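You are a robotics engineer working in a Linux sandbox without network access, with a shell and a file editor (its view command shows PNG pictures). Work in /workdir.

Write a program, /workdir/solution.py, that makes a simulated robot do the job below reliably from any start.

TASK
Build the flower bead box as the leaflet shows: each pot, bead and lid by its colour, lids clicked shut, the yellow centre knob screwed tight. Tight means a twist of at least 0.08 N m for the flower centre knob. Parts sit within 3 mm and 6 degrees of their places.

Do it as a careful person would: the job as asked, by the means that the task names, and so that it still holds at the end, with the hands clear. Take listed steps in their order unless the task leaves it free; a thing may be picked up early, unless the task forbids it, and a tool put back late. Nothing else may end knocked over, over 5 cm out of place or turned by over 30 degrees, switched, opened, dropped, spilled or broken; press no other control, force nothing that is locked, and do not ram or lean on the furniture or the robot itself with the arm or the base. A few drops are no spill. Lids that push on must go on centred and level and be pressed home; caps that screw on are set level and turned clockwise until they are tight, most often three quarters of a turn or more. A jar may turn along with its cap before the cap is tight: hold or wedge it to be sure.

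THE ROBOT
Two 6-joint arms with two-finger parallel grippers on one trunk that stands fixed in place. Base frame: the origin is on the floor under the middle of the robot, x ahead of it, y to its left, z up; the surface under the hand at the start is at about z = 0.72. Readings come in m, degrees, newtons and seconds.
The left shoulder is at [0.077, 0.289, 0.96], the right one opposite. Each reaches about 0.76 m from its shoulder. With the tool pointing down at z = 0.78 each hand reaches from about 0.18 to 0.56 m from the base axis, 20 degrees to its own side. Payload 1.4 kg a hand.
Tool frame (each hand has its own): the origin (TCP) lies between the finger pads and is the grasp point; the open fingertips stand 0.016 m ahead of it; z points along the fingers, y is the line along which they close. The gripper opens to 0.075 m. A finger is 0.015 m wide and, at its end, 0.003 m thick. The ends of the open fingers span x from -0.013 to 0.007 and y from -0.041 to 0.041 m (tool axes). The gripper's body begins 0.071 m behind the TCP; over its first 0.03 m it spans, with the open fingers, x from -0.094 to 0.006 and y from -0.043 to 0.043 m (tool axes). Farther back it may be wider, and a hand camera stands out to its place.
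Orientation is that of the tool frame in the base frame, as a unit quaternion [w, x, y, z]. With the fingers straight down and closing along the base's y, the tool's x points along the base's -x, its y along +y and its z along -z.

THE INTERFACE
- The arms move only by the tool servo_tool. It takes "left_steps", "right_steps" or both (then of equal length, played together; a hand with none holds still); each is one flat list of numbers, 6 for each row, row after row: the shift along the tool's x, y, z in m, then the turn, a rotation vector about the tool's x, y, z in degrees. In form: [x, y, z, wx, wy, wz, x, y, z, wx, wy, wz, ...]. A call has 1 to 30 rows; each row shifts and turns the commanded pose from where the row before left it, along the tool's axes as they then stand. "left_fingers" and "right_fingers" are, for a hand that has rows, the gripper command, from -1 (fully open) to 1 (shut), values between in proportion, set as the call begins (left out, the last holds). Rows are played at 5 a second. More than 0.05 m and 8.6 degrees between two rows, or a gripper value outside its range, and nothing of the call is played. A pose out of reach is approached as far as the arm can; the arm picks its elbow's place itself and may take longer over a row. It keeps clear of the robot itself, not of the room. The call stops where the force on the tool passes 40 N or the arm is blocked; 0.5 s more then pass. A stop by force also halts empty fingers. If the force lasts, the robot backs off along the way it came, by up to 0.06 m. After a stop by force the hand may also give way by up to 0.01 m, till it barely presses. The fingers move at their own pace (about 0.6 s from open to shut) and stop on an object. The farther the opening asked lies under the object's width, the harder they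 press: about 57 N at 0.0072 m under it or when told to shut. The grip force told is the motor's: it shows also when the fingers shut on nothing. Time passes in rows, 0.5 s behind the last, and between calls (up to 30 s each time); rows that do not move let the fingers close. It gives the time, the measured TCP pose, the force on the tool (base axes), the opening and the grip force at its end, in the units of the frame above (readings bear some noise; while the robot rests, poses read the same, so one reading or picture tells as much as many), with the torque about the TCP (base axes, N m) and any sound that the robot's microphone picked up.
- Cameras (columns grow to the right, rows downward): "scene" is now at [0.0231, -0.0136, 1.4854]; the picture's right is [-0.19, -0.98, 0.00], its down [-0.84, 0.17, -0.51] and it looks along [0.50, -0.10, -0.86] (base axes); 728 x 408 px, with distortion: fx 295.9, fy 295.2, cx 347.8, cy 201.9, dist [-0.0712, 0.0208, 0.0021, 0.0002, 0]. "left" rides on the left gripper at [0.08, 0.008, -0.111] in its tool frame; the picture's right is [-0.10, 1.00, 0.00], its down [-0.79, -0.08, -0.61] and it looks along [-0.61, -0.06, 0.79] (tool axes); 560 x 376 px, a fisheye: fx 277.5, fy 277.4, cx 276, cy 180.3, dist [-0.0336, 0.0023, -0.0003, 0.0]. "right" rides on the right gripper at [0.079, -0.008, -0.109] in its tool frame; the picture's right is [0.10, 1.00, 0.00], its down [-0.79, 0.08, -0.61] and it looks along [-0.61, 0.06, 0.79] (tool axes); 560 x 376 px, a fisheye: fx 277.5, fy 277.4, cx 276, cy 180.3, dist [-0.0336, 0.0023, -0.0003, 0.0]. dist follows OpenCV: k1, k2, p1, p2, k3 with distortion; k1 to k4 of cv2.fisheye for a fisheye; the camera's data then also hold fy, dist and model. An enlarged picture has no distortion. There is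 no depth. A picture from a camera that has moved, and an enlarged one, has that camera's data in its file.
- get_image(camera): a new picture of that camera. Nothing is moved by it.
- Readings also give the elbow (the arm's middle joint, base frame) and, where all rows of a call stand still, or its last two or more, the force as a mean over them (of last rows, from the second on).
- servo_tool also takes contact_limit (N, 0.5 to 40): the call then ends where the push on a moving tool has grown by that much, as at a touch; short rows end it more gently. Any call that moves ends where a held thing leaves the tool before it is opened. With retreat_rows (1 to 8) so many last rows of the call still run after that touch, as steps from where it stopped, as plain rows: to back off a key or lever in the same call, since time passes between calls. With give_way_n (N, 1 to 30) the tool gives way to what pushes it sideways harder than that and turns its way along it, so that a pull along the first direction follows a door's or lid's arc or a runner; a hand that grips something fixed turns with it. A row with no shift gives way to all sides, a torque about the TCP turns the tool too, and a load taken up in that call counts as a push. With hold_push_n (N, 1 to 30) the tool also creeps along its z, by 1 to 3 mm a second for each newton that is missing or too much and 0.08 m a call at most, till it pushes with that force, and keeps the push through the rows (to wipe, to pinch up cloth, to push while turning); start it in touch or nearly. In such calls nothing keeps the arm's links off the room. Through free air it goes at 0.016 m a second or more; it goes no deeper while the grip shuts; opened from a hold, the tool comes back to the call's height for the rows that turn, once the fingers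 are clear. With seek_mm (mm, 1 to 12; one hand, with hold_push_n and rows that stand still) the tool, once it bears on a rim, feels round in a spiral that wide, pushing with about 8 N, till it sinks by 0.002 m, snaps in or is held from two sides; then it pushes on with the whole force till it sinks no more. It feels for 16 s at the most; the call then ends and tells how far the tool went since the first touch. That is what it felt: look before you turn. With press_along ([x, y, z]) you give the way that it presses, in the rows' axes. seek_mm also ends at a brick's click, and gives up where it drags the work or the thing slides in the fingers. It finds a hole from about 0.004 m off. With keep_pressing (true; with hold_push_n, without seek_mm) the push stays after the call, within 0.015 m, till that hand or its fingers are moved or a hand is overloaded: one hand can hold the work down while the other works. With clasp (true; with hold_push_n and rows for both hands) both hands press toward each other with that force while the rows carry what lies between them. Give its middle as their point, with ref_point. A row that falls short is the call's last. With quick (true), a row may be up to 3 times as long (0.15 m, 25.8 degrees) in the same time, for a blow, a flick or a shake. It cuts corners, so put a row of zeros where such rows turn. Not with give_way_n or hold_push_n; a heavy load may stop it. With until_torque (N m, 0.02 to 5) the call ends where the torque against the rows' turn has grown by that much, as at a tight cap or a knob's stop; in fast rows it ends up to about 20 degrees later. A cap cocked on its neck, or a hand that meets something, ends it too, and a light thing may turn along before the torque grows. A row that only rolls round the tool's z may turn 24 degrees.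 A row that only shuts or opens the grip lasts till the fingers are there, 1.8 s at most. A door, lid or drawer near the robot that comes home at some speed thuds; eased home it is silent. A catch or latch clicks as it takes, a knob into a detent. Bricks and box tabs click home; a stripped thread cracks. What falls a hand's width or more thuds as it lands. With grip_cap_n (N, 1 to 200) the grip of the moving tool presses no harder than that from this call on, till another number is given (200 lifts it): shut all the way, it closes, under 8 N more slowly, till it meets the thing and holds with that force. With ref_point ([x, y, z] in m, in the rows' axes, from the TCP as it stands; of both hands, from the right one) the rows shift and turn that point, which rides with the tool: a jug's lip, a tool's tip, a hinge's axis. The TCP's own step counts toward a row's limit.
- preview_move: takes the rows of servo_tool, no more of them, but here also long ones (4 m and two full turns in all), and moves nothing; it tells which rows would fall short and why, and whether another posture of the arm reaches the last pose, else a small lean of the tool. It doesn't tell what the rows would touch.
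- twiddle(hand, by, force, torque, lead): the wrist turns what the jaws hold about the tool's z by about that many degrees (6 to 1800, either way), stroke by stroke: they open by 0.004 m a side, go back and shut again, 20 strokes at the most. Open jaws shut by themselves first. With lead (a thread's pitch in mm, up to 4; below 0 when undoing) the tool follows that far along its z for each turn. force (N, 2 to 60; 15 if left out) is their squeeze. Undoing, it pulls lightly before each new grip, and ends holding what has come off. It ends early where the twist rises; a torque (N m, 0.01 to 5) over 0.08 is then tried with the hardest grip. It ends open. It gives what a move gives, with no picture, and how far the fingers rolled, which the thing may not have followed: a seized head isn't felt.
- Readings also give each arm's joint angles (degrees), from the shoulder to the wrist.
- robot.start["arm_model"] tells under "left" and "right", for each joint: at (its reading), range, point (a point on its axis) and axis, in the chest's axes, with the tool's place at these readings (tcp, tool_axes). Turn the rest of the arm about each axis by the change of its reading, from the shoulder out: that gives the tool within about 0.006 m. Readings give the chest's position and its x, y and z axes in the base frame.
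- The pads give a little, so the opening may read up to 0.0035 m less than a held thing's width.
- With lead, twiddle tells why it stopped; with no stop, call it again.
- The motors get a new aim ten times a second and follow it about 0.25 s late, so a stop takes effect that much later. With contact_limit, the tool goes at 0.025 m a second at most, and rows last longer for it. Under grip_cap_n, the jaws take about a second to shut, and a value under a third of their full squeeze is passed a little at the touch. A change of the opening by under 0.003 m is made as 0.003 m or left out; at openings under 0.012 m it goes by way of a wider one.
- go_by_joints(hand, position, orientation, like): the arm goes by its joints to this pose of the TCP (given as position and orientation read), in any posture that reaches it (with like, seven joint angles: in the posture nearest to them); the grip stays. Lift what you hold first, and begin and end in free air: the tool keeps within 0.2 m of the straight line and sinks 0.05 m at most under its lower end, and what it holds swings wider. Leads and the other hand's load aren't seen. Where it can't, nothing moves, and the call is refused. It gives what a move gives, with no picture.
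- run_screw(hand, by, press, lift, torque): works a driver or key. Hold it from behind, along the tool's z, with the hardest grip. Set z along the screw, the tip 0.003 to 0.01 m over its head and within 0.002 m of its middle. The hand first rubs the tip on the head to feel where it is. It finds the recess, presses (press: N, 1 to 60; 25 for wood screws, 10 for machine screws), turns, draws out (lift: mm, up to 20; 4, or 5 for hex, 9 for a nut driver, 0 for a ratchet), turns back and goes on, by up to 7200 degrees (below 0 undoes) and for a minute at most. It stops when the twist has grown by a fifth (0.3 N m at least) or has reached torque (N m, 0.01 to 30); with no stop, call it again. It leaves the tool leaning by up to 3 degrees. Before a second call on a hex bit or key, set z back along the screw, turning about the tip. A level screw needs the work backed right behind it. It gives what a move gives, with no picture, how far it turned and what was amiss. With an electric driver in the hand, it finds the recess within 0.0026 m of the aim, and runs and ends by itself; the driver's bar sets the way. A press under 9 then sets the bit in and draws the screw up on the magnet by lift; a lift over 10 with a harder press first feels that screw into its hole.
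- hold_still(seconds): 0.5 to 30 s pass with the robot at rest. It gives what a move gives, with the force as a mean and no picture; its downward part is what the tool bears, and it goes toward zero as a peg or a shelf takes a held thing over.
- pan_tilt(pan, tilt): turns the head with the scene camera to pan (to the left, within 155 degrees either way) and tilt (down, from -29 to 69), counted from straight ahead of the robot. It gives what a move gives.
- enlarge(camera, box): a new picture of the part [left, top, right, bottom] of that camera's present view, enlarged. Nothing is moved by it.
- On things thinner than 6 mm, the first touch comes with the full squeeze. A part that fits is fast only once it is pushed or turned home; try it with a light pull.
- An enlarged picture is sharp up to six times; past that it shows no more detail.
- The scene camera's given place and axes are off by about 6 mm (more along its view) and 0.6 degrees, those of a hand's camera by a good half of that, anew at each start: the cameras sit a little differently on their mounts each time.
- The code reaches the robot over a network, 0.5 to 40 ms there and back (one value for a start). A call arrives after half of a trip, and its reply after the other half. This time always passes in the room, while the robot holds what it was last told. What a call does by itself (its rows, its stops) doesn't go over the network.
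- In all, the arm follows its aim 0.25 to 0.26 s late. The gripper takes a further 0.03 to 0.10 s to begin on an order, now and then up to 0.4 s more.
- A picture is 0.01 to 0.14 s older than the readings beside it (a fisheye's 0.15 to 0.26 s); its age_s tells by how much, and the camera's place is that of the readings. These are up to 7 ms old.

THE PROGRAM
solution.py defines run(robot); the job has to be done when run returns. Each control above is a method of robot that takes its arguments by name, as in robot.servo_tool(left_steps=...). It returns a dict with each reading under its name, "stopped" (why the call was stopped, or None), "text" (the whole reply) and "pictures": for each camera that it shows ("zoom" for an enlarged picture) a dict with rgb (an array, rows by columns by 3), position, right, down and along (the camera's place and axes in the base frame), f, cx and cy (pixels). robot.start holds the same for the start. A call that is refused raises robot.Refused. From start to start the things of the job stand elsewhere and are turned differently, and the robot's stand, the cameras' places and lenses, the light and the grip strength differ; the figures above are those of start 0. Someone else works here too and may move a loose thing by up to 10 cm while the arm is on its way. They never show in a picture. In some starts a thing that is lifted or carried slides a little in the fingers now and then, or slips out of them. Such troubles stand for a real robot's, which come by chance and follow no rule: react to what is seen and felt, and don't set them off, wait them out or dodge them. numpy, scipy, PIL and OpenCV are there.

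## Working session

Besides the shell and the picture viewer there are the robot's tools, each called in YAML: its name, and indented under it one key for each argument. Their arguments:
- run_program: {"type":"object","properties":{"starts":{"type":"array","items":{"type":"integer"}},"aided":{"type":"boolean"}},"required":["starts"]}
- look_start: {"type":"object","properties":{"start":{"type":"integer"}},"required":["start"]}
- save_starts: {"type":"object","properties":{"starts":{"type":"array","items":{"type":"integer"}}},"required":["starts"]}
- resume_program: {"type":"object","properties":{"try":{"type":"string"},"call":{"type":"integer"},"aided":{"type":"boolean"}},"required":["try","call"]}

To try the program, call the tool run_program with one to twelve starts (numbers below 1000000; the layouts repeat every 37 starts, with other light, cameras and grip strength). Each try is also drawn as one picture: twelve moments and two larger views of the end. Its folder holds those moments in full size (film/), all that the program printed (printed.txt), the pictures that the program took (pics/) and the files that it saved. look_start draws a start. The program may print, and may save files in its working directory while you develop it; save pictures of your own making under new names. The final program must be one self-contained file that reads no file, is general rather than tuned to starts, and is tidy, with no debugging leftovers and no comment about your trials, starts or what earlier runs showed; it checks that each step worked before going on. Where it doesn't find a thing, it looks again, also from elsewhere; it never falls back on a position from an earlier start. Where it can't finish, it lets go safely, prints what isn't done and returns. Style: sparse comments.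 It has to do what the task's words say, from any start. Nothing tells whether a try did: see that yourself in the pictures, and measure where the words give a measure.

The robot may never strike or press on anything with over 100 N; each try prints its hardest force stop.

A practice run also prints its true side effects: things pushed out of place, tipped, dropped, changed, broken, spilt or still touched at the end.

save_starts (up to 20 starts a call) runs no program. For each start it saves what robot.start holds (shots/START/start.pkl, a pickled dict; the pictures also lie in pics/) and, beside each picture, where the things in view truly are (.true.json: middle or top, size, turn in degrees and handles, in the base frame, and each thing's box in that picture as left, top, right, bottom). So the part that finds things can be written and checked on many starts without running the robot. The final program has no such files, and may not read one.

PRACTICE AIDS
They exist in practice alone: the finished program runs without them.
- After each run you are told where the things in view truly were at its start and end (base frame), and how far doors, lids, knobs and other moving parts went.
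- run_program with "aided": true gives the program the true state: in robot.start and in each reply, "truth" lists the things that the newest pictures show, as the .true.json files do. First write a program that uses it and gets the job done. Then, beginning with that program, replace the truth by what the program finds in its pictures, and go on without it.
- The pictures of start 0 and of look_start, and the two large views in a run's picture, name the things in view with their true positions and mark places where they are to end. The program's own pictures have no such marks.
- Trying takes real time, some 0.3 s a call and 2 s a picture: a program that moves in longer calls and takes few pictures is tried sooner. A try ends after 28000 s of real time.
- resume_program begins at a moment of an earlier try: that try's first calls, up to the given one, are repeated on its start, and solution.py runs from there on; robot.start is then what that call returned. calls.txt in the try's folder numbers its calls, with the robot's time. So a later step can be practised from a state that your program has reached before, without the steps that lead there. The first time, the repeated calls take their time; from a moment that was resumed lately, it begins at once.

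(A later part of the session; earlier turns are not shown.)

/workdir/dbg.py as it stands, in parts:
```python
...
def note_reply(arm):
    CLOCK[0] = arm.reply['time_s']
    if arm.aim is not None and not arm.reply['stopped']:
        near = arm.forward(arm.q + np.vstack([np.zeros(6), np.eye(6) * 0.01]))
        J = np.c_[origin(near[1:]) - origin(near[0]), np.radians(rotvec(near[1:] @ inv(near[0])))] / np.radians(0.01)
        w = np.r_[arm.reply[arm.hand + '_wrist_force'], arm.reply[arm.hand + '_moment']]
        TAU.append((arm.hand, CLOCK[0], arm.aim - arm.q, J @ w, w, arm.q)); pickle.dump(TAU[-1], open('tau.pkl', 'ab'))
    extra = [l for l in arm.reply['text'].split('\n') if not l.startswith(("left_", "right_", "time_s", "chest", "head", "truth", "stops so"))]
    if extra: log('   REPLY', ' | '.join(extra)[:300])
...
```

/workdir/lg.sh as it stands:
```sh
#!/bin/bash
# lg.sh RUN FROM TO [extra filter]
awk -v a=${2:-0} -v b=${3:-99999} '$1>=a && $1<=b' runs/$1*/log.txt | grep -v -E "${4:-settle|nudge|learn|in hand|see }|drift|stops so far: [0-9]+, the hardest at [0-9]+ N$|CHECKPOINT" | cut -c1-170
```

run_program:
  starts: [0,2,3,6,7,16,4,5,8,10,11,12]
  aided: true

```text
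start 0: the program ran to its end; ended at 1688 s after 1202 calls; force stops 0; side effects: none; picture: runs/023_start0/film.png
truly, at the start (base frame, m): flower box foot middle [0.526, -0.08, 0.751], turned -90.0 degrees; round bead middle [0.475, 0.065, 0.734], turned -155.0 degrees; petal pot middle [0.45, 0.203, 0.738], turned -120.0 degrees; petal pot middle [0.535, 0.246, 0.738], turned -50.0 degrees; round bead middle [0.37, -0.25, 0.728], turned 59.0 degrees; round bead middle [0.353, -0.205, 0.728], turned -62.0 degrees; petal pot middle [0.539, 0.162, 0.738], turned -105.0 degrees; petal pot middle [0.539, 0.073, 0.738], turned -70.0 degrees; round bead middle [0.377, 0.061, 0.728], turned 74.0 degrees; petal pot middle [0.43, 0.29, 0.738], turned 36.0 degrees; round bead middle [0.394, 0.107, 0.729], turned -93.0 degrees; petal lid middle [0.449, -0.307, 0.738], turned -75.0 degrees; petal lid middle [0.535, -0.412, 0.738], turned -125.0 degrees; petal lid middle [0.539, -0.234, 0.738], turned -100.0 degrees; petal lid middle [0.54, -0.323, 0.738], turned -65.0 degrees; petal lid middle [0.449, -0.388, 0.738], turned -110.0 degrees
truly, at the end (base frame, m): flower box foot middle [0.312, -0.004, 0.745], turned -162.0 degrees; round bead middle [0.329, -0.055, 0.743], turned 158.0 degrees; petal pot middle [0.268, -0.03, 0.743], turned 126.0 degrees; petal pot middle [0.363, 0.001, 0.743], turned -91.0 degrees; round bead middle [0.262, -0.034, 0.743], turned -86.0 degrees; round bead middle [0.263, 0.035, 0.743], turned 80.0 degrees; petal pot middle [0.327, -0.049, 0.743], turned -162.0 degrees; petal pot middle [0.327, 0.052, 0.743], turned -18.0 degrees; round bead middle [0.328, 0.057, 0.743], turned 142.0 degrees; petal pot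 middle [0.268, 0.032, 0.743], turned 54.0 degrees; round bead middle [0.369, 0.001, 0.743], turned -175.0 degrees; petal lid middle [0.327, -0.049, 0.761], turned -162.0 degrees; petal lid middle [0.268, -0.03, 0.761], turned 126.0 degrees; petal lid middle [0.268, 0.032, 0.761], turned 54.0 degrees; petal lid middle [0.327, 0.052, 0.761], turned -18.0 degrees; petal lid middle [0.363, 0.001, 0.761], turned -91.0 degrees
Trouble with the orange lid: the orange lid does not click
The box is built.

start 2: the program ran to its end; ended at 1284 s after 1000 calls; force stops 0; side effects: none; picture: runs/023_start2/film.png
truly, at the start (base frame, m): flower box foot middle [0.526, 0.07, 0.751], turned -90.0 degrees; round bead middle [0.424, 0.218, 0.734], turned 5.0 degrees; petal pot middle [0.45, 0.353, 0.738], turned -120.0 degrees; petal pot middle [0.535, 0.396, 0.738], turned -50.0 degrees; round bead middle [0.358, -0.111, 0.728], turned -20.0 degrees; round bead middle [0.435, -0.045, 0.734], turned -90.0 degrees; petal pot middle [0.539, 0.312, 0.738], turned -105.0 degrees; petal pot middle [0.539, 0.223, 0.738], turned -70.0 degrees; round bead middle [0.435, 0.185, 0.734], turned -90.0 degrees; petal pot middle [0.44, 0.448, 0.738], turned 11.0 degrees; round bead middle [0.478, 0.269, 0.734], turned 99.0 degrees; petal lid middle [0.435, -0.122, 0.738], turned -68.0 degrees; petal lid middle [0.535, -0.262, 0.738], turned -125.0 degrees; petal lid middle [0.523, -0.081, 0.738], turned -58.0 degrees; petal lid middle [0.54, -0.173, 0.738], turned -65.0 degrees; petal lid middle [0.449, -0.238, 0.738], turned -110.0 degrees
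truly, at the end (base frame, m): flower box foot middle [0.314, -0.005, 0.745], turned -90.0 degrees; round bead middle [0.368, -0.005, 0.743], turned 81.0 degrees; petal pot middle [0.325, -0.055, 0.743], turned -162.0 degrees; petal pot middle [0.325, 0.046, 0.743], turned -18.0 degrees; round bead middle [0.358, -0.111, 0.728], turned -20.0 degrees; round bead middle [0.435, -0.045, 0.734], turned -90.0 degrees; petal pot middle [0.362, -0.005, 0.743], turned -89.0 degrees; petal pot middle [0.265, 0.026, 0.743], turned 54.0 degrees; round bead middle [0.266, 0.02, 0.743], turned 137.0 degrees; petal pot middle [0.266, -0.036, 0.743], turned 126.0 degrees; round bead middle [0.326, 0.052, 0.743], turned 174.0 degrees; petal lid middle [0.435, -0.122, 0.738], turned -68.0 degrees; petal lid middle [0.535, -0.262, 0.738], turned -125.0 degrees; petal lid middle [0.523, -0.081, 0.738], turned -58.0 degrees; petal lid middle [0.54, -0.173, 0.738], turned -65.0 degrees; petal lid middle [0.449, -0.238, 0.738], turned -110.0 degrees
Trouble with the red pot: the red pot is not where it was
Trouble with the blue bead: the blue bead does not line up
Trouble with the blue bead: the blue bead does not line up
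Trouble with the blue bead: the blue bead does not line up
Trouble with the blue bead: the blue bead does not line up
Trouble with the blue bead: no room for the blue bead
Trouble with the blue bead: no room for the blue bead
Trouble with the blue bead: no room for the blue bead
Trouble with the blue bead: no room for the blue bead
Stopped: no room for the blue bead. Not done: [('the blue bead', functools.partial(<bound method Job.fit of <<run_path>.Job object at 0x7f616a2adbe0>>, <<run_path>.Part object at 0x7f616a28f050>))].

start 3: the program ran to its end; ended at 1409 s after 908 calls; force stops 0; side effects: none; picture: runs/023_start3/film.png
truly, at the start (base frame, m): flower box foot middle [0.526, -0.08, 0.751], turned -90.0 degrees; round bead middle [0.286, 0.045, 0.728], turned -175.0 degrees; petal pot middle [0.45, 0.203, 0.738], turned -120.0 degrees; petal pot middle [0.533, 0.233, 0.738], turned 77.0 degrees; round bead middle [0.371, -0.31, 0.728], turned -26.0 degrees; round bead middle [0.435, -0.195, 0.734], turned -90.0 degrees; petal pot middle [0.539, 0.162, 0.738], turned -105.0 degrees; petal pot middle [0.539, 0.073, 0.738], turned -70.0 degrees; round bead middle [0.453, 0.037, 0.734], turned 39.0 degrees; petal pot middle [0.43, 0.308, 0.738], turned 166.0 degrees; round bead middle [0.374, 0.189, 0.728], turned -75.0 degrees; petal lid middle [0.449, -0.307, 0.738], turned -75.0 degrees; petal lid middle [0.535, -0.412, 0.738], turned -125.0 degrees; petal lid middle [0.539, -0.234, 0.738], turned -100.0 degrees; petal lid middle [0.54, -0.323, 0.738], turned -65.0 degrees; petal lid middle [0.449, -0.388, 0.738], turned -110.0 degrees
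truly, at the end (base frame, m): flower box foot middle [0.313, 0.007, 0.745], turned -18.0 degrees; round bead middle [0.33, 0.057, 0.743], turned -101.0 degrees; petal pot middle [0.365, 0.001, 0.743], turned -90.0 degrees; petal pot middle [0.269, 0.033, 0.743], turned 55.0 degrees; round bead middle [0.371, 0.0, 0.743], turned -26.0 degrees; round bead middle [0.33, -0.055, 0.743], turned -163.0 degrees; petal pot middle [0.328, 0.052, 0.743], turned -18.0 degrees; petal pot middle [0.269, -0.029, 0.743], turned 125.0 degrees; round bead middle [0.263, -0.033, 0.743], turned -107.0 degrees; petal pot middle [0.328, -0.049, 0.743], turned -163.0 degrees; round bead middle [0.264, 0.036, 0.743], turned 68.0 degrees; petal lid middle [0.328, 0.052, 0.761], turned -19.0 degrees; petal lid middle [0.365, 0.001, 0.761], turned -89.0 degrees; petal lid middle [0.328, -0.049, 0.761], turned -162.0 degrees; petal lid middle [0.269, -0.029, 0.761], turned 125.0 degrees; petal lid middle [0.269, 0.033, 0.761], turned 54.0 degrees
Trouble with the foot: the red bead is not where it was
Trouble with the blue lid: the blue pot has left its seat
The box is built.

start 6: the program ran to its end; ended at 1836 s after 1252 calls; force stops 0; side effects: none; picture: runs/023_start6/film.png
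truly, at the start (base frame, m): flower box foot middle [0.576, -0.08, 0.751], turned -90.0 degrees; round bead middle [0.469, 0.09, 0.734], turned -173.0 degrees; petal pot middle [0.5, 0.203, 0.738], turned -120.0 degrees; petal pot middle [0.585, 0.246, 0.738], turned -50.0 degrees; round bead middle [0.535, -0.252, 0.734], turned -7.0 degrees; round bead middle [0.442, -0.186, 0.729], turned 95.0 degrees; petal pot middle [0.589, 0.162, 0.738], turned -105.0 degrees; petal pot middle [0.589, 0.073, 0.738], turned -70.0 degrees; round bead middle [0.485, 0.035, 0.734], turned -90.0 degrees; petal pot middle [0.566, 0.342, 0.738], turned 36.0 degrees; round bead middle [0.464, 0.134, 0.734], turned 15.0 degrees; petal lid middle [0.499, -0.307, 0.738], turned -75.0 degrees; petal lid middle [0.589, -0.403, 0.738], turned 83.0 degrees; petal lid middle [0.588, -0.215, 0.738], turned -11.0 degrees; petal lid middle [0.59, -0.323, 0.738], turned -65.0 degrees; petal lid middle [0.499, -0.388, 0.738], turned -110.0 degrees
truly, at the end (base frame, m): flower box foot middle [0.335, -0.008, 0.745], turned -163.0 degrees; round bead middle [0.351, -0.059, 0.743], turned 143.0 degrees; petal pot middle [0.29, -0.033, 0.743], turned 125.0 degrees; petal pot middle [0.386, -0.004, 0.743], turned -91.0 degrees; round bead middle [0.286, -0.037, 0.743], turned -152.0 degrees; round bead middle [0.286, 0.032, 0.743], turned 30.0 degrees; petal pot middle [0.348, -0.054, 0.743], turned -163.0 degrees; petal pot middle [0.35, 0.047, 0.743], turned -19.0 degrees; round bead middle [0.353, 0.052, 0.743], turned -20.0 degrees; petal pot middle [0.291, 0.029, 0.743], turned 53.0 degrees; round bead middle [0.392, -0.004, 0.743], turned 9.0 degrees; petal lid middle [0.348, -0.054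, 0.761], turned -163.0 degrees; petal lid middle [0.29, -0.033, 0.761], turned 125.0 degrees; petal lid middle [0.291, 0.029, 0.761], turned 53.0 degrees; petal lid middle [0.35, 0.047, 0.761], turned -20.0 degrees; petal lid middle [0.386, -0.004, 0.761], turned -91.0 degrees
Trouble with the teal bead: the fingers did not close on the teal bead
Trouble with the blue lid: the blue lid does not go in
Trouble with the teal lid: the teal lid does not line up
The box is built.

start 7: the program ran to its end; ended at 1642 s after 1092 calls; force stops 0; side effects: none; picture: runs/023_start7/film.png
truly, at the start (base frame, m): flower box foot middle [0.526, -0.08, 0.751], turned -90.0 degrees; round bead middle [0.3, 0.056, 0.728], turned 28.0 degrees; petal pot middle [0.45, 0.203, 0.738], turned -120.0 degrees; petal pot middle [0.549, 0.314, 0.738], turned 117.0 degrees; round bead middle [0.393, -0.225, 0.728], turned 91.0 degrees; round bead middle [0.389, -0.175, 0.729], turned -89.0 degrees; petal pot middle [0.539, 0.162, 0.738], turned -105.0 degrees; petal pot middle [0.504, 0.083, 0.738], turned -157.0 degrees; round bead middle [0.435, 0.035, 0.734], turned -90.0 degrees; petal pot middle [0.441, 0.338, 0.738], turned 119.0 degrees; round bead middle [0.333, 0.148, 0.728], turned 41.0 degrees; petal lid middle [0.449, -0.307, 0.738], turned -75.0 degrees; petal lid middle [0.535, -0.412, 0.738], turned -125.0 degrees; petal lid middle [0.539, -0.234, 0.738], turned -100.0 degrees; petal lid middle [0.54, -0.323, 0.738], turned -65.0 degrees; petal lid middle [0.449, -0.388, 0.738], turned -110.0 degrees
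truly, at the end (base frame, m): flower box foot middle [0.308, 0.007, 0.745], turned -20.0 degrees; round bead middle [0.325, 0.057, 0.743], turned 96.0 degrees; petal pot middle [0.358, 0.0, 0.743], turned -92.0 degrees; petal pot middle [0.264, 0.034, 0.743], turned 52.0 degrees; round bead middle [0.364, -0.001, 0.743], turned 44.0 degrees; round bead middle [0.321, -0.055, 0.743], turned -54.0 degrees; petal pot middle [0.324, 0.051, 0.743], turned -20.0 degrees; petal pot middle [0.262, -0.028, 0.743], turned 124.0 degrees; round bead middle [0.256, -0.031, 0.743], turned 116.0 degrees; petal pot middle [0.32, -0.049, 0.743], turned -164.0 degrees; round bead middle [0.259, 0.037, 0.743], turned -175.0 degrees; petal lid middle [0.324, 0.051, 0.761], turned -20.0 degrees; petal lid middle [0.358, 0.0, 0.761], turned -92.0 degrees; petal lid middle [0.32, -0.049, 0.761], turned -163.0 degrees; petal lid middle [0.262, -0.028, 0.761], turned 123.0 degrees; petal lid middle [0.264, 0.034, 0.761], turned 52.0 degrees
Trouble with the blue lid: the blue pot has left its seat
Trouble with the blue lid: the blue pot has left its seat
The box is built.

start 16: the program ran to its end; ended at 1504 s after 1163 calls; force stops 0; side effects: none; picture: runs/023_start16/film.png
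truly, at the start (base frame, m): flower box foot middle [0.357, 0.077, 0.751], turned 84.0 degrees; round bead middle [0.363, 0.261, 0.734], turned -102.0 degrees; petal pot middle [0.4, 0.353, 0.738], turned -120.0 degrees; petal pot middle [0.49, 0.385, 0.738], turned 75.0 degrees; round bead middle [0.295, -0.153, 0.728], turned 82.0 degrees; round bead middle [0.302, -0.07, 0.728], turned 70.0 degrees; petal pot middle [0.489, 0.312, 0.738], turned -105.0 degrees; petal pot middle [0.489, 0.223, 0.738], turned -70.0 degrees; round bead middle [0.36, 0.202, 0.734], turned -75.0 degrees; petal pot middle [0.4, 0.48, 0.738], turned 59.0 degrees; round bead middle [0.313, 0.283, 0.728], turned 15.0 degrees; petal lid middle [0.399, -0.157, 0.738], turned -75.0 degrees; petal lid middle [0.485, -0.262, 0.738], turned -125.0 degrees; petal lid middle [0.489, -0.084, 0.738], turned -100.0 degrees; petal lid middle [0.49, -0.173, 0.738], turned -65.0 degrees; petal lid middle [0.399, -0.238, 0.738], turned -110.0 degrees
truly, at the end (base frame, m): flower box foot middle [0.419, 0.01, 0.751], turned 127.0 degrees; round bead middle [0.363, 0.261, 0.734], turned -102.0 degrees; petal pot middle [0.4, 0.353, 0.738], turned -120.0 degrees; petal pot middle [0.261, 0.027, 0.732], turned 149.0 degrees; round bead middle [0.295, -0.153, 0.728], turned 82.0 degrees; round bead middle [0.302, -0.07, 0.728], turned 70.0 degrees; petal pot middle [0.382, -0.018, 0.749], turned 127.0 degrees; petal pot middle [0.489, 0.223, 0.738], turned -70.0 degrees; round bead middle [0.36, 0.202, 0.734], turned -75.0 degrees; petal pot middle [0.4, 0.48, 0.738], turned 59.0 degrees; round bead middle [0.313, 0.283, 0.728], turned 15.0 degrees; petal lid middle [0.399, -0.157, 0.738], turned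 -75.0 degrees; petal lid middle [0.485, -0.262, 0.738], turned -125.0 degrees; petal lid middle [0.297, -0.425, 0.732], turned -90.0 degrees; petal lid middle [0.49, -0.173, 0.738], turned -65.0 degrees; petal lid middle [0.399, -0.238, 0.738], turned -110.0 degrees
Trouble with the foot: stopped in row 11 (left hand): the held thing left the tool; the commanded pose is now the measured one
Trouble with the purple pot: the purple pot does not line up
Trouble with the purple pot: the purple pot does not line up
Trouble with the purple pot: the purple pot does not line up
Trouble with the purple pot: the purple pot does not line up
Trouble with the purple pot: the purple pot does not line up
Trouble with the purple pot: the purple pot does not line up
Trouble with the purple pot: the purple pot does not line up
Trouble with the purple pot: the purple pot does not line up
Stopped: the purple pot does not line up. Not done: [('the purple pot', functools.partial(<bound method Job.fit of <<run_path>.Job object at 0x7fb12adbdbe0>>, <<run_path>.Part object at 0x7fb12a814640>))].

start 4: the program ran to its end; ended at 1529 s after 1041 calls; force stops 0; side effects: none; picture: runs/023_start4/film.png
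truly, at the start (base frame, m): flower box foot middle [0.526, -0.08, 0.751], turned -90.0 degrees; round bead middle [0.39, 0.131, 0.728], turned -159.0 degrees; petal pot middle [0.45, 0.203, 0.738], turned -120.0 degrees; petal pot middle [0.534, 0.253, 0.738], turned -7.0 degrees; round bead middle [0.475, -0.218, 0.734], turned -97.0 degrees; round bead middle [0.409, -0.167, 0.734], turned 93.0 degrees; petal pot middle [0.539, 0.162, 0.738], turned -105.0 degrees; petal pot middle [0.539, 0.073, 0.738], turned -70.0 degrees; round bead middle [0.411, -0.01, 0.734], turned -160.0 degrees; petal pot middle [0.5, 0.342, 0.738], turned 54.0 degrees; round bead middle [0.445, 0.135, 0.734], turned -90.0 degrees; petal lid middle [0.449, -0.307, 0.738], turned -75.0 degrees; petal lid middle [0.535, -0.412, 0.738], turned -125.0 degrees; petal lid middle [0.539, -0.234, 0.738], turned -100.0 degrees; petal lid middle [0.541, -0.309, 0.738], turned -17.0 degrees; petal lid middle [0.449, -0.388, 0.738], turned -110.0 degrees
truly, at the end (base frame, m): flower box foot middle [0.306, 0.007, 0.745], turned -90.0 degrees; round bead middle [0.359, 0.007, 0.743], turned -144.0 degrees; petal pot middle [0.316, -0.043, 0.743], turned -162.0 degrees; petal pot middle [0.316, 0.057, 0.743], turned -18.0 degrees; round bead middle [0.318, -0.048, 0.743], turned -172.0 degrees; round bead middle [0.252, -0.028, 0.743], turned -61.0 degrees; petal pot middle [0.353, 0.007, 0.743], turned -90.0 degrees; petal pot middle [0.257, 0.038, 0.743], turned 54.0 degrees; petal pot middle [0.257, -0.024, 0.743], turned 126.0 degrees; round bead middle [0.318, 0.062, 0.743], turned -25.0 degrees; petal lid middle [0.353, 0.007, 0.761], turned -91.0 degrees; petal lid middle [0.316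, -0.043, 0.761], turned -162.0 degrees; petal lid middle [0.257, -0.024, 0.761], turned 127.0 degrees; petal lid middle [0.257, 0.038, 0.761], turned 54.0 degrees; petal lid middle [0.316, 0.057, 0.761], turned -19.0 degrees; flower centre knob middle [0.3, 0.007, 0.769], turned 30.0 degrees
The box is built.

start 5: the program ran to its end; ended at 1874 s after 1310 calls; force stops 0; side effects: none; picture: runs/023_start5/film.png
truly, at the start (base frame, m): flower box foot middle [0.476, 0.02, 0.751], turned -90.0 degrees; round bead middle [0.274, 0.189, 0.728], turned 96.0 degrees; petal pot middle [0.383, 0.297, 0.738], turned -37.0 degrees; petal pot middle [0.485, 0.346, 0.738], turned -50.0 degrees; round bead middle [0.368, -0.135, 0.734], turned -2.0 degrees; round bead middle [0.308, -0.122, 0.728], turned -86.0 degrees; petal pot middle [0.489, 0.262, 0.738], turned -105.0 degrees; petal pot middle [0.489, 0.173, 0.738], turned -70.0 degrees; round bead middle [0.36, 0.13, 0.734], turned -9.0 degrees; petal pot middle [0.395, 0.441, 0.738], turned -122.0 degrees; round bead middle [0.341, 0.228, 0.728], turned -11.0 degrees; petal lid middle [0.399, -0.207, 0.738], turned -75.0 degrees; petal lid middle [0.485, -0.312, 0.738], turned -125.0 degrees; petal lid middle [0.489, -0.134, 0.738], turned -100.0 degrees; petal lid middle [0.49, -0.223, 0.738], turned -65.0 degrees; petal lid middle [0.402, -0.296, 0.738], turned -179.0 degrees
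truly, at the end (base frame, m): flower box foot middle [0.426, 0.005, 0.751], turned -89.0 degrees; round bead middle [0.479, 0.006, 0.749], turned -159.0 degrees; petal pot middle [0.438, -0.045, 0.749], turned -161.0 degrees; petal pot middle [0.436, 0.056, 0.749], turned -17.0 degrees; round bead middle [0.44, -0.05, 0.749], turned -77.0 degrees; round bead middle [0.374, -0.029, 0.749], turned 120.0 degrees; petal pot middle [0.473, 0.006, 0.749], turned -89.0 degrees; petal pot middle [0.378, 0.036, 0.749], turned 55.0 degrees; round bead middle [0.373, 0.04, 0.749], turned 129.0 degrees; petal pot middle [0.379, -0.026, 0.749], turned 127.0 degrees; round bead middle [0.437, 0.061, 0.749], turned -133.0 degrees; petal lid middle [0.473, 0.006, 0.767], turned -89.0 degrees; petal lid middle [0.438, -0.045, 0.767], turned -161.0 degrees; petal lid middle [0.379, -0.026, 0.767], turned 127.0 degrees; petal lid middle [0.378, 0.036, 0.767], turned 56.0 degrees; petal lid middle [0.436, 0.056, 0.767], turned -17.0 degrees
Trouble with the red lid: the red lid does not line up
Trouble with the red lid: the red lid does not line up
Trouble with the red lid: the red pot has left its seat
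Trouble with the blue lid: the blue pot has left its seat
The box is built.

start 8: the program ran to its end; ended at 2045 s after 1396 calls; force stops 0; side effects: none; picture: runs/023_start8/film.png
truly, at the start (base frame, m): flower box foot middle [0.526, -0.08, 0.751], turned -90.0 degrees; round bead middle [0.3, 0.113, 0.728], turned 143.0 degrees; petal pot middle [0.445, 0.203, 0.738], turned -7.0 degrees; petal pot middle [0.535, 0.246, 0.738], turned -50.0 degrees; round bead middle [0.423, -0.239, 0.734], turned 132.0 degrees; round bead middle [0.435, -0.195, 0.734], turned -90.0 degrees; petal pot middle [0.539, 0.162, 0.738], turned -105.0 degrees; petal pot middle [0.51, 0.069, 0.738], turned -95.0 degrees; round bead middle [0.416, -0.023, 0.734], turned -91.0 degrees; petal pot middle [0.492, 0.333, 0.738], turned 3.0 degrees; round bead middle [0.393, 0.192, 0.728], turned -81.0 degrees; petal lid middle [0.449, -0.307, 0.738], turned -75.0 degrees; petal lid middle [0.535, -0.412, 0.738], turned -125.0 degrees; petal lid middle [0.539, -0.234, 0.738], turned -100.0 degrees; petal lid middle [0.54, -0.323, 0.738], turned -65.0 degrees; petal lid middle [0.449, -0.388, 0.738], turned -110.0 degrees
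truly, at the end (base frame, m): flower box foot middle [0.309, -0.022, 0.745], turned -161.0 degrees; round bead middle [0.324, -0.073, 0.743], turned 70.0 degrees; petal pot middle [0.264, -0.048, 0.743], turned 127.0 degrees; petal pot middle [0.36, -0.017, 0.743], turned -89.0 degrees; round bead middle [0.259, -0.051, 0.743], turned -17.0 degrees; round bead middle [0.258, 0.017, 0.743], turned 46.0 degrees; petal pot middle [0.323, -0.067, 0.743], turned -161.0 degrees; petal pot middle [0.323, 0.033, 0.743], turned -18.0 degrees; petal pot middle [0.263, 0.014, 0.743], turned 54.0 degrees; round bead middle [0.365, -0.017, 0.743], turned -32.0 degrees; petal lid middle [0.323, -0.067, 0.761], turned -162.0 degrees; petal lid middle [0.264, -0.048, 0.761], turned 127.0 degrees; petal lid middle [0.263, 0.014, 0.761], turned 54.0 degrees; petal lid middle [0.322, 0.033, 0.761], turned -19.0 degrees; petal lid middle [0.36, -0.017, 0.761], turned -89.0 degrees; flower centre knob middle [0.307, -0.017, 0.769], turned -14.0 degrees
Trouble with the purple pot: the purple pot is not where it was
Trouble with the teal lid: the teal pot has left its seat
Trouble with the orange lid: the foot is not where it was
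Trouble with the orange lid: the orange pot has left its seat
Trouble with the orange lid: the orange pot has left its seat
Trouble with the orange lid: the orange pot has left its seat
The box is built.

start 10: the program ran to its end; ended at 1528 s after 995 calls; force stops 0; side effects: none; picture: runs/023_start10/film.png
truly, at the start (base frame, m): flower box foot middle [0.526, -0.13, 0.751], turned -90.0 degrees; round bead middle [0.349, 0.051, 0.728], turned 37.0 degrees; petal pot middle [0.45, 0.153, 0.738], turned -120.0 degrees; petal pot middle [0.532, 0.187, 0.738], turned 90.0 degrees; round bead middle [0.352, -0.253, 0.728], turned -69.0 degrees; round bead middle [0.435, -0.245, 0.734], turned -90.0 degrees; petal pot middle [0.539, 0.112, 0.738], turned -105.0 degrees; petal pot middle [0.539, 0.023, 0.738], turned -70.0 degrees; round bead middle [0.407, -0.079, 0.734], turned 161.0 degrees; petal pot middle [0.471, 0.288, 0.738], turned 111.0 degrees; round bead middle [0.43, 0.042, 0.734], turned 164.0 degrees; petal lid middle [0.453, -0.31, 0.738], turned -11.0 degrees; petal lid middle [0.535, -0.462, 0.738], turned -125.0 degrees; petal lid middle [0.539, -0.284, 0.738], turned -100.0 degrees; petal lid middle [0.54, -0.373, 0.738], turned -65.0 degrees; petal lid middle [0.449, -0.438, 0.738], turned -110.0 degrees
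truly, at the end (base frame, m): flower box foot middle [0.304, -0.011, 0.745], turned -162.0 degrees; round bead middle [0.32, -0.062, 0.743], turned -36.0 degrees; petal pot middle [0.259, -0.037, 0.743], turned 126.0 degrees; petal pot middle [0.355, -0.006, 0.743], turned -90.0 degrees; round bead middle [0.254, -0.04, 0.743], turned -108.0 degrees; round bead middle [0.255, 0.03, 0.743], turned 41.0 degrees; petal pot middle [0.318, -0.056, 0.743], turned -162.0 degrees; petal pot middle [0.319, 0.044, 0.743], turned -19.0 degrees; petal pot middle [0.26, 0.026, 0.743], turned 54.0 degrees; round bead middle [0.361, -0.006, 0.743], turned -15.0 degrees; petal lid middle [0.318, -0.056, 0.761], turned -162.0 degrees; petal lid middle [0.259, -0.036, 0.761], turned 127.0 degrees; petal lid middle [0.26, 0.026, 0.761], turned 54.0 degrees; petal lid middle [0.319, 0.044, 0.761], turned -19.0 degrees; petal lid middle [0.355, -0.006, 0.761], turned -91.0 degrees; flower centre knob middle [0.303, -0.006, 0.769], turned 9.0 degrees
Trouble with the teal lid: the teal pot has left its seat
The box is built.

start 11: the program ran to its end; ended at 2039 s after 1408 calls; force stops 0; side effects: none; picture: runs/023_start11/film.png
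truly, at the start (base frame, m): flower box foot middle [0.476, -0.13, 0.751], turned -90.0 degrees; round bead middle [0.359, 0.043, 0.734], turned -103.0 degrees; petal pot middle [0.391, 0.157, 0.738], turned 153.0 degrees; petal pot middle [0.485, 0.196, 0.738], turned -50.0 degrees; round bead middle [0.32, -0.319, 0.728], turned -175.0 degrees; round bead middle [0.385, -0.245, 0.734], turned -90.0 degrees; petal pot middle [0.482, 0.105, 0.738], turned 162.0 degrees; petal pot middle [0.483, 0.007, 0.738], turned -111.0 degrees; round bead middle [0.385, -0.015, 0.734], turned -90.0 degrees; petal pot middle [0.399, 0.239, 0.738], turned -80.0 degrees; round bead middle [0.422, 0.076, 0.734], turned -162.0 degrees; petal lid middle [0.399, -0.357, 0.738], turned -75.0 degrees; petal lid middle [0.485, -0.462, 0.738], turned -125.0 degrees; petal lid middle [0.489, -0.284, 0.738], turned -100.0 degrees; petal lid middle [0.49, -0.373, 0.738], turned -65.0 degrees; petal lid middle [0.399, -0.438, 0.738], turned -110.0 degrees
truly, at the end (base frame, m): flower box foot middle [0.423, -0.011, 0.751], turned -91.0 degrees; round bead middle [0.475, -0.011, 0.749], turned -98.0 degrees; petal pot middle [0.433, -0.061, 0.749], turned -163.0 degrees; petal pot middle [0.434, 0.039, 0.749], turned -19.0 degrees; round bead middle [0.435, -0.066, 0.749], turned -140.0 degrees; round bead middle [0.37, -0.044, 0.749], turned 168.0 degrees; petal pot middle [0.47, -0.011, 0.749], turned -91.0 degrees; petal pot middle [0.375, 0.021, 0.749], turned 54.0 degrees; petal pot middle [0.374, -0.041, 0.749], turned 125.0 degrees; round bead middle [0.435, 0.045, 0.749], turned 96.0 degrees; petal lid middle [0.47, -0.011, 0.767], turned -91.0 degrees; petal lid middle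 [0.433, -0.061, 0.767], turned -162.0 degrees; petal lid middle [0.374, -0.041, 0.767], turned 126.0 degrees; petal lid middle [0.375, 0.021, 0.767], turned 54.0 degrees; petal lid middle [0.434, 0.039, 0.767], turned -18.0 degrees; flower centre knob middle [0.417, -0.011, 0.775], turned 64.0 degrees
Trouble with the teal lid: the teal lid is not where it was
Trouble with the knob: the yellow knob does not line up
Trouble with the knob: the yellow knob does not line up
Trouble with the knob: the yellow knob does not line up
The box is built.
Stopped: the fingers did not close on the knob. Not done: [].

start 12: the program ran to its end; ended at 1645 s after 1082 calls; force stops 0; side effects: none; picture: runs/023_start12/film.png
truly, at the start (base frame, m): flower box foot middle [0.526, -0.08, 0.751], turned -90.0 degrees; round bead middle [0.316, 0.042, 0.728], turned -65.0 degrees; petal pot middle [0.432, 0.222, 0.738], turned 33.0 degrees; petal pot middle [0.549, 0.293, 0.738], turned -41.0 degrees; round bead middle [0.392, -0.233, 0.728], turned 30.0 degrees; round bead middle [0.482, -0.213, 0.734], turned 13.0 degrees; petal pot middle [0.539, 0.162, 0.738], turned -105.0 degrees; petal pot middle [0.539, 0.073, 0.738], turned -70.0 degrees; round bead middle [0.409, -0.016, 0.734], turned 61.0 degrees; petal pot middle [0.431, 0.343, 0.738], turned -13.0 degrees; round bead middle [0.482, 0.14, 0.734], turned 97.0 degrees; petal lid middle [0.449, -0.307, 0.738], turned -75.0 degrees; petal lid middle [0.535, -0.412, 0.738], turned -125.0 degrees; petal lid middle [0.539, -0.234, 0.738], turned -100.0 degrees; petal lid middle [0.54, -0.323, 0.738], turned -65.0 degrees; petal lid middle [0.449, -0.388, 0.738], turned -110.0 degrees
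truly, at the end (base frame, m): flower box foot middle [0.308, 0.004, 0.745], turned -89.0 degrees; petal pot middle [0.319, -0.046, 0.743], turned -161.0 degrees; petal pot middle [0.317, 0.054, 0.743], turned -17.0 degrees; round bead middle [0.321, -0.052, 0.743], turned -18.0 degrees; round bead middle [0.255, -0.031, 0.743], turned -124.0 degrees; petal pot middle [0.355, 0.005, 0.743], turned -89.0 degrees; petal pot middle [0.258, 0.034, 0.743], turned 56.0 degrees; petal pot middle [0.26, -0.028, 0.743], turned 126.0 degrees; petal lid middle [0.355, 0.005, 0.761], turned -89.0 degrees; petal lid middle [0.319, -0.046, 0.761], turned -160.0 degrees; petal lid middle [0.26, -0.028, 0.761], turned 126.0 degrees; petal lid middle [0.258, 0.034, 0.761], turned 55.0 degrees; petal lid middle [0.317, 0.054, 0.761], turned -17.0 degrees; flower centre knob middle [0.302, 0.004, 0.769], turned -168.0 degrees
Trouble with the red lid: the red pot has left its seat
Trouble with the blue lid: the blue pot has left its seat
The box is built.
```

```bash
cd /workdir; for r in runs/023*; do echo "== $r $(grep END $r/log.txt)"; grep -E "again|crack|STRIP" $r/log.txt | cut -c1-100; grep "  strip" $r/log.txt | awk '{printf "%s/%s/%s ", $3,$4,$5} END {print ""}'; done; grep -h "REPLY" runs/023*/log.txt | cut -d' ' -f2- | sed 's/[0-9]\+/N/g' | sort | uniq -c | sort -rn | cut -c1-220 | head -20
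```

```text
== runs/023_start0 1680 END real 3691 cpu 109
1609   again 2.04 0.3 0.07
1612 STRIP TEST
-93.8/1.55/0.2 -89.7/1.45/0.13 -86.4/2.17/0.29 -82.4/2.13/0.31 -78.4/2.02/0.28 -75.0/2.53/0.3 -71.2/2.6/0.38 -67.6/2.86/0.41 -63.5/2.52/0.36 -59.7/2.58/0.33 -55.7/2.34/0.3 -52.5/2.86/0.41 -48.7/2.78/0.44 -45.2/3.01/0.42 -41.1/2.59/0.4 -37.1/2.29/0.28 -33.4/2.22/0.32 -30.6/3.08/0.39 -26.5/2.63/0.4 -22.8/2.54/0.33 -18.7/2.04/0.31 -15.4/2.35/0.37 
== runs/023_start10 1516 END real 3092 cpu 109
1513   again 1.96 0.34 0.07

== runs/023_start11 2029 END real 4616 cpu 132
2012   again 2.39 0.31 0.06
2015 STRIP TEST

== runs/023_start12 1633 END real 3321 cpu 133
1630   again 2.13 0.26 0.08

== runs/023_start16 1480 END real 2312 cpu 83

== runs/023_start2 1271 END real 2132 cpu 93

== runs/023_start3 1399 END real 2836 cpu 95
1396   again 1.85 0.34 0.09

== runs/023_start4 1521 END real 3228 cpu 96
1443   again 2.15 0.37 0.09
1446 STRIP TEST
-76.8/0.91/0.13 -73.7/1.72/0.24 -70.6/2.45/0.4 -66.9/2.62/0.35 -63.0/2.53/0.38 -59.0/2.34/0.3 -55.0/2.07/0.32 -51.5/2.3/0.37 -47.6/2.18/0.38 -44.8/3.07/0.39 -41.2/3.16/0.42 -37.1/2.76/0.43 -32.9/2.24/0.35 -30.0/2.97/0.4 -26.6/3.19/0.51 -22.3/2.56/0.34 -18.5/2.36/0.35 -14.7/2.17/0.29 -10.5/1.57/0.26 -7.5/2.18/0.25 -4.4/2.71/0.38 -0.4/2.32/0.34 
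== runs/023_start5 1865 END real 4031 cpu 113
1862   again 3.15 0.36 0.06

== runs/023_start6 1828 END real 3737 cpu 151
1747   again 2.61 0.25 0.03
1750 STRIP TEST
-91.1/1.82/0.28 -87.3/2.03/0.29 -83.2/1.87/0.21 -79.2/1.81/0.25 -75.3/1.8/0.22 -71.9/2.31/0.28 -68.6/2.83/0.36 -65.1/3.17/0.39 -61.1/2.94/0.33 -57.2/2.84/0.31 -53.2/2.59/0.39 -49.4/2.55/0.29 -45.9/2.81/0.37 -41.9/2.46/0.27 -38.1/2.35/0.3 -34.3/2.26/0.25 -30.7/2.33/0.27 -28.1/3.39/0.43 -24.4/3.35/0.43 -20.5/3.12/0.46 -16.6/2.82/0.35 -12.6/2.47/0.31 
== runs/023_start7 1632 END real 3144 cpu 104
1629   again 2.32 0.45 0.11

== runs/023_start8 2034 END real 3903 cpu 166
2030   again 2.5 0.26 0.05

   6987    REPLY right joints allow a turn about the tool's z of: [N.N, -N.N]
   3540    REPLY left joints allow a turn about the tool's z of: [N.N, -N.N]
     48    REPLY right joints allow a turn about the tool's z of: [N.N, -N.N] | heard: snap
     18    REPLY right hand out of reach, approached as far as the arm can: row N (row N: the arm would meet the robot's body; short by N.N m and N.N degrees) | right joints allow a turn about the tool's z of: [N.N, N.N]
      3    REPLY right joints allow a turn about the tool's z of: [N.N, N.N]
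      1    REPLY right joints allow a turn about the tool's z of: [N.N, N.N] | heard: snap
      1    REPLY left joints allow a turn about the tool's z of: [N.N, -N.N] | stopped in row N (left hand): the held thing left the tool; the commanded pose is now the measured one
      1    REPLY left joints allow a turn about the tool's z of: [N.N, -N.N] | heard: snap
```

```bash
cd /workdir && sed -i 's/"left_", "right_", /"left_", "right_", "left joints", "right joints", /' dbg.py && sed -i 's/|drift|/|drift|joints allow[^|]*$|/' lg.sh && for r in runs/023*; do grep -v -E "settle|nudge|learn|drift|joints allow" $r/log.txt | grep -B4 "has left its seat" | cut -c1-150; done | head -100
```

```text
927   see held teal lid p171 q 0.967 [253.4  31.7 760.7] yaw 141.5 tilt 0.5
927   in hand moved [ 0.2036  0.183  -0.2102] [-0.2  0.5 -1.6] gap 13.5
927   see foot p171 q 0.764 [300.2  -2.  721.9] yaw -72.9 tilt 0.6
927   see fitted teal pot p171 q 0.881 [253.4  30.5 737.5] yaw 144.0 tilt 0.8
927 TROUBLE the teal pot has left its seat
807   see held red lid p147 q 0.944 [371.7   3.9 759.1] yaw -0.6 tilt 0.3
807   in hand moved [ 1.6418 -0.0131 -1.4426] [-0.  -0.7 -0.9] gap 13.6
807   see foot p147 q 0.763 [312.9   2.4 721. ] yaw 0.4 tilt 1.6
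807   see fitted red pot p147 q 1.0 [371.6   3.7 734.8] yaw -0.1 tilt 4.1
807 TROUBLE the red pot has left its seat
--
1041   see held blue lid p182 q 0.901 [264.3  27.9 773.4] yaw 146.4 tilt 0.9
1041   in hand moved [-0.1976  0.0368  0.3217] [ 0.  -0.1  0.7] gap 13.6
1041   see foot p182 q 0.738 [317.   -0.9 720.7] yaw -0.1 tilt 0.6
1041   see fitted blue pot p182 q 0.965 [265.9  32.5 735.7] yaw 146.8 tilt 4.0
1041 TROUBLE the blue pot has left its seat
816   see held blue lid p163 q 0.966 [264.9 -40.3 756.8] yaw -143.6 tilt 2.4
816   in hand moved [-0.0147  0.598   0.0294] [ 0.2  0.3 -0.2] gap 13.7
816   see foot p163 q 0.684 [312.5  -6.1 721. ] yaw 72.3 tilt 1.6
816   see fitted blue pot p163 q 0.899 [264.1 -40.3 735.9] yaw -143.7 tilt 5.1
816 TROUBLE the blue pot has left its seat
994   see held red lid p188 q 0.957 [481.4   3.8 762.9] yaw -0.7 tilt 0.9
994   in hand moved [ 0.5966 -0.0457 -0.8619] [-0.1 -0.   0.3] gap 13.5
994   see foot p188 q 0.699 [421.5   2.7 725.3] yaw 1.0 tilt 0.4
994   see fitted red pot p188 q 0.942 [480.2   3.1 740.7] yaw -1.2 tilt 2.3
994 TROUBLE the red pot has left its seat
--
1250   see held blue lid p228 q 0.956 [374.1  36.7 767.6] yaw 146.2 tilt 0.9
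1250   in hand moved [ 0.3103 -0.164  -0.0652] [-0.   0.1 -0.2] gap 13.9
1250   see foot p228 q 0.741 [422.9   4.6 729.6] yaw 2.1 tilt 0.9
1250   see fitted blue pot p228 q 0.955 [375.2  35.4 745.9] yaw 146.3 tilt 1.4
1250 TROUBLE the blue pot has left its seat
933   see held blue lid p171 q 0.989 [262.3 -40.  760. ] yaw -143.4 tilt 0.6
933   in hand moved [-0.0798  0.0039 -0.1609] [ 0.2  0.1 -0.1] gap 13.6
933   see foot p171 q 0.789 [308.1  -3.2 722.7] yaw 73.1 tilt 1.2
933   see fitted blue pot p171 q 0.898 [260.7 -37.5 727.6] yaw -143.2 tilt 1.3
933 TROUBLE the blue pot has left its seat
--
1033   see held blue lid p187 q 0.966 [261.3 -40.6 758.5] yaw -143.7 tilt 1.0
1033   in hand moved [0.1871 0.1281 0.2954] [-0.  -0.1 -0.2] gap 13.6
1033   see foot p187 q 0.804 [308.6  -3.6 722.2] yaw 73.2 tilt 1.1
1033   see fitted blue pot p187 q 0.931 [261.  -37.9 727.1] yaw -143.4 tilt 2.1
1033 TROUBLE the blue pot has left its seat
1095   see held teal lid p200 q 0.92 [272.    2.9 778.3] yaw 144.2 tilt 1.0
1095   in hand moved [ 0.0327 -0.101  -0.2975] [ 0.1 -0.4  0.1] gap 13.6
1095   see foot p200 q 0.709 [320.1 -26.  721.5] yaw -72.8 tilt 0.3
1095   see fitted teal pot p200 q 0.904 [272.9   5.7 739.4] yaw 144.6 tilt 0.8
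1095 TROUBLE the teal pot has left its seat
--
1325   see held orange lid p235 q 0.928 [272.3 -64.4 757.7] yaw -142.5 tilt 1.0
1325   in hand moved [-0.119   0.2105 -0.0111] [ 0.1  0.  -0.1] gap 13.6
1325   see foot p235 q 0.614 [318.3 -26.4 721.3] yaw -71.7 tilt 1.0
1325   see fitted orange pot p235 q 0.881 [272.  -62.6 738. ] yaw -142.5 tilt 1.2
1325 TROUBLE the orange pot has left its seat
--
1450   see held orange lid p255 q 0.952 [270.8 -63.2 760.5] yaw -143.8 tilt 0.6
1450   in hand moved [-0.0097  0.0293  0.3484] [0.1 0.  0.1] gap 13.6
1450   see foot p255 q 0.606 [316.4 -25.8 721.7] yaw -71.3 tilt 1.3
1450   see fitted orange pot p255 q 0.886 [269.7 -62.3 739.8] yaw -142.1 tilt 3.6
1450 TROUBLE the orange pot has left its seat
--
1527   see held orange lid p267 q 0.928 [269.6 -62.9 757.9] yaw -143.2 tilt 0.8
1527   in hand moved [-0.2821  0.0218  0.1451] [0.4 0.  0.1] gap 13.6
1527   see foot p267 q 0.588 [317.1 -24.8 721.1] yaw -71.5 tilt 1.1
1527   see fitted orange pot p267 q 0.917 [268.4 -63.2 736.8] yaw -143.4 tilt 2.4
1527 TROUBLE the orange pot has left its seat
```

```bash
cd /workdir && grep -n TROUBLE runs/023*/log.txt | grep -v "left its seat" | cut -c1-130; cat vw.py
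```

```text
runs/023_start0/log.txt:2609:1182 TROUBLE the orange lid does not click
runs/023_start11/log.txt:2348:1115 TROUBLE the teal lid is not where it was
runs/023_start11/log.txt:2773:1309 TROUBLE the yellow knob does not line up
runs/023_start11/log.txt:3013:1421 TROUBLE the yellow knob does not line up
runs/023_start11/log.txt:3241:1530 TROUBLE the yellow knob does not line up
runs/023_start16/log.txt:222:137 TROUBLE stopped in row 11 (left hand): the held thing left the tool; the commanded pose is now th
runs/023_start16/log.txt:775:410 TROUBLE the purple pot does not line up
runs/023_start16/log.txt:1255:596 TROUBLE the purple pot does not line up
runs/023_start16/log.txt:1546:727 TROUBLE the purple pot does not line up
runs/023_start16/log.txt:1828:852 TROUBLE the purple pot does not line up
runs/023_start16/log.txt:2092:967 TROUBLE the purple pot does not line up
runs/023_start16/log.txt:2589:1162 TROUBLE the purple pot does not line up
runs/023_start16/log.txt:3094:1362 TROUBLE the purple pot does not line up
runs/023_start16/log.txt:3386:1480 TROUBLE the purple pot does not line up
runs/023_start2/log.txt:329:175 TROUBLE the red pot is not where it was
runs/023_start2/log.txt:1883:807 TROUBLE the blue bead does not line up
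runs/023_start2/log.txt:2171:937 TROUBLE the blue bead does not line up
runs/023_start2/log.txt:2619:1109 TROUBLE the blue bead does not line up
runs/023_start2/log.txt:3028:1266 TROUBLE the blue bead does not line up
runs/023_start2/log.txt:3031:1271 TROUBLE no room for the blue bead
runs/023_start2/log.txt:3033:1271 TROUBLE no room for the blue bead
runs/023_start2/log.txt:3035:1271 TROUBLE no room for the blue bead
runs/023_start2/log.txt:3037:1271 TROUBLE no room for the blue bead
runs/023_start3/log.txt:138:77 TROUBLE the red bead is not where it was
runs/023_start5/log.txt:1672:785 TROUBLE the red lid does not line up
runs/023_start5/log.txt:1909:884 TROUBLE the red lid does not line up
runs/023_start6/log.txt:1195:571 TROUBLE the fingers did not close on the teal bead
runs/023_start6/log.txt:2046:970 TROUBLE the blue lid does not go in
runs/023_start6/log.txt:2419:1131 TROUBLE the teal lid does not line up
runs/023_start8/log.txt:498:264 TROUBLE the purple pot is not where it was
runs/023_start8/log.txt:2712:1229 TROUBLE the foot is not where it was
from lib import *
import lib
def load(run,n):
    d=pickle.load(open(f'/workdir/runs/{run}/p{n:03d}.pkl','rb')); d['rgb']=cv2.imdecode(d['png'],1)
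    C=Picture(d,d['white']); C.pose=d['pose']; C.blockers=list(d['blockers']); C.d=d; C.n=n; return C
def fits(run):
    out=[]; f=open(f'/workdir/runs/{run}/fits.pkl','rb')
    while True:
        try: out.append(pickle.load(f))
        except EOFError: return out
def view(run,ns,cols=3,w=520,marks=True):
    F=fits(run); ims=[]
    for n in ns:
        C=load(run,n); im=cv2.resize(C.rgb,None,fx=2,fy=2,interpolation=cv2.INTER_CUBIC)
        im=(255*(im/255/ (np.percentile(im,99.5)/255)).clip(0,1)**0.8).astype(np.uint8)
        for tag,k,T,q in F:
            if k==n and marks:
                kind=tag.split()[-1]; kind='foot' if kind not in SHAPES else kind
                draw(C,SHAPES[kind],T,2,im,(255,255,0) if kind!='foot' else (0,255,0))
        cv2.putText(im,str(n),(10,50),0,1.6,(255,255,255),3); ims.append(im)
    save(ims,min(cols,len(ims)),w=w)
if __name__=='__main__':
    a=sys.argv; view(a[1],[int(x) for x in a[3:]],*[int(x) for x in a[2].split(':')])
```

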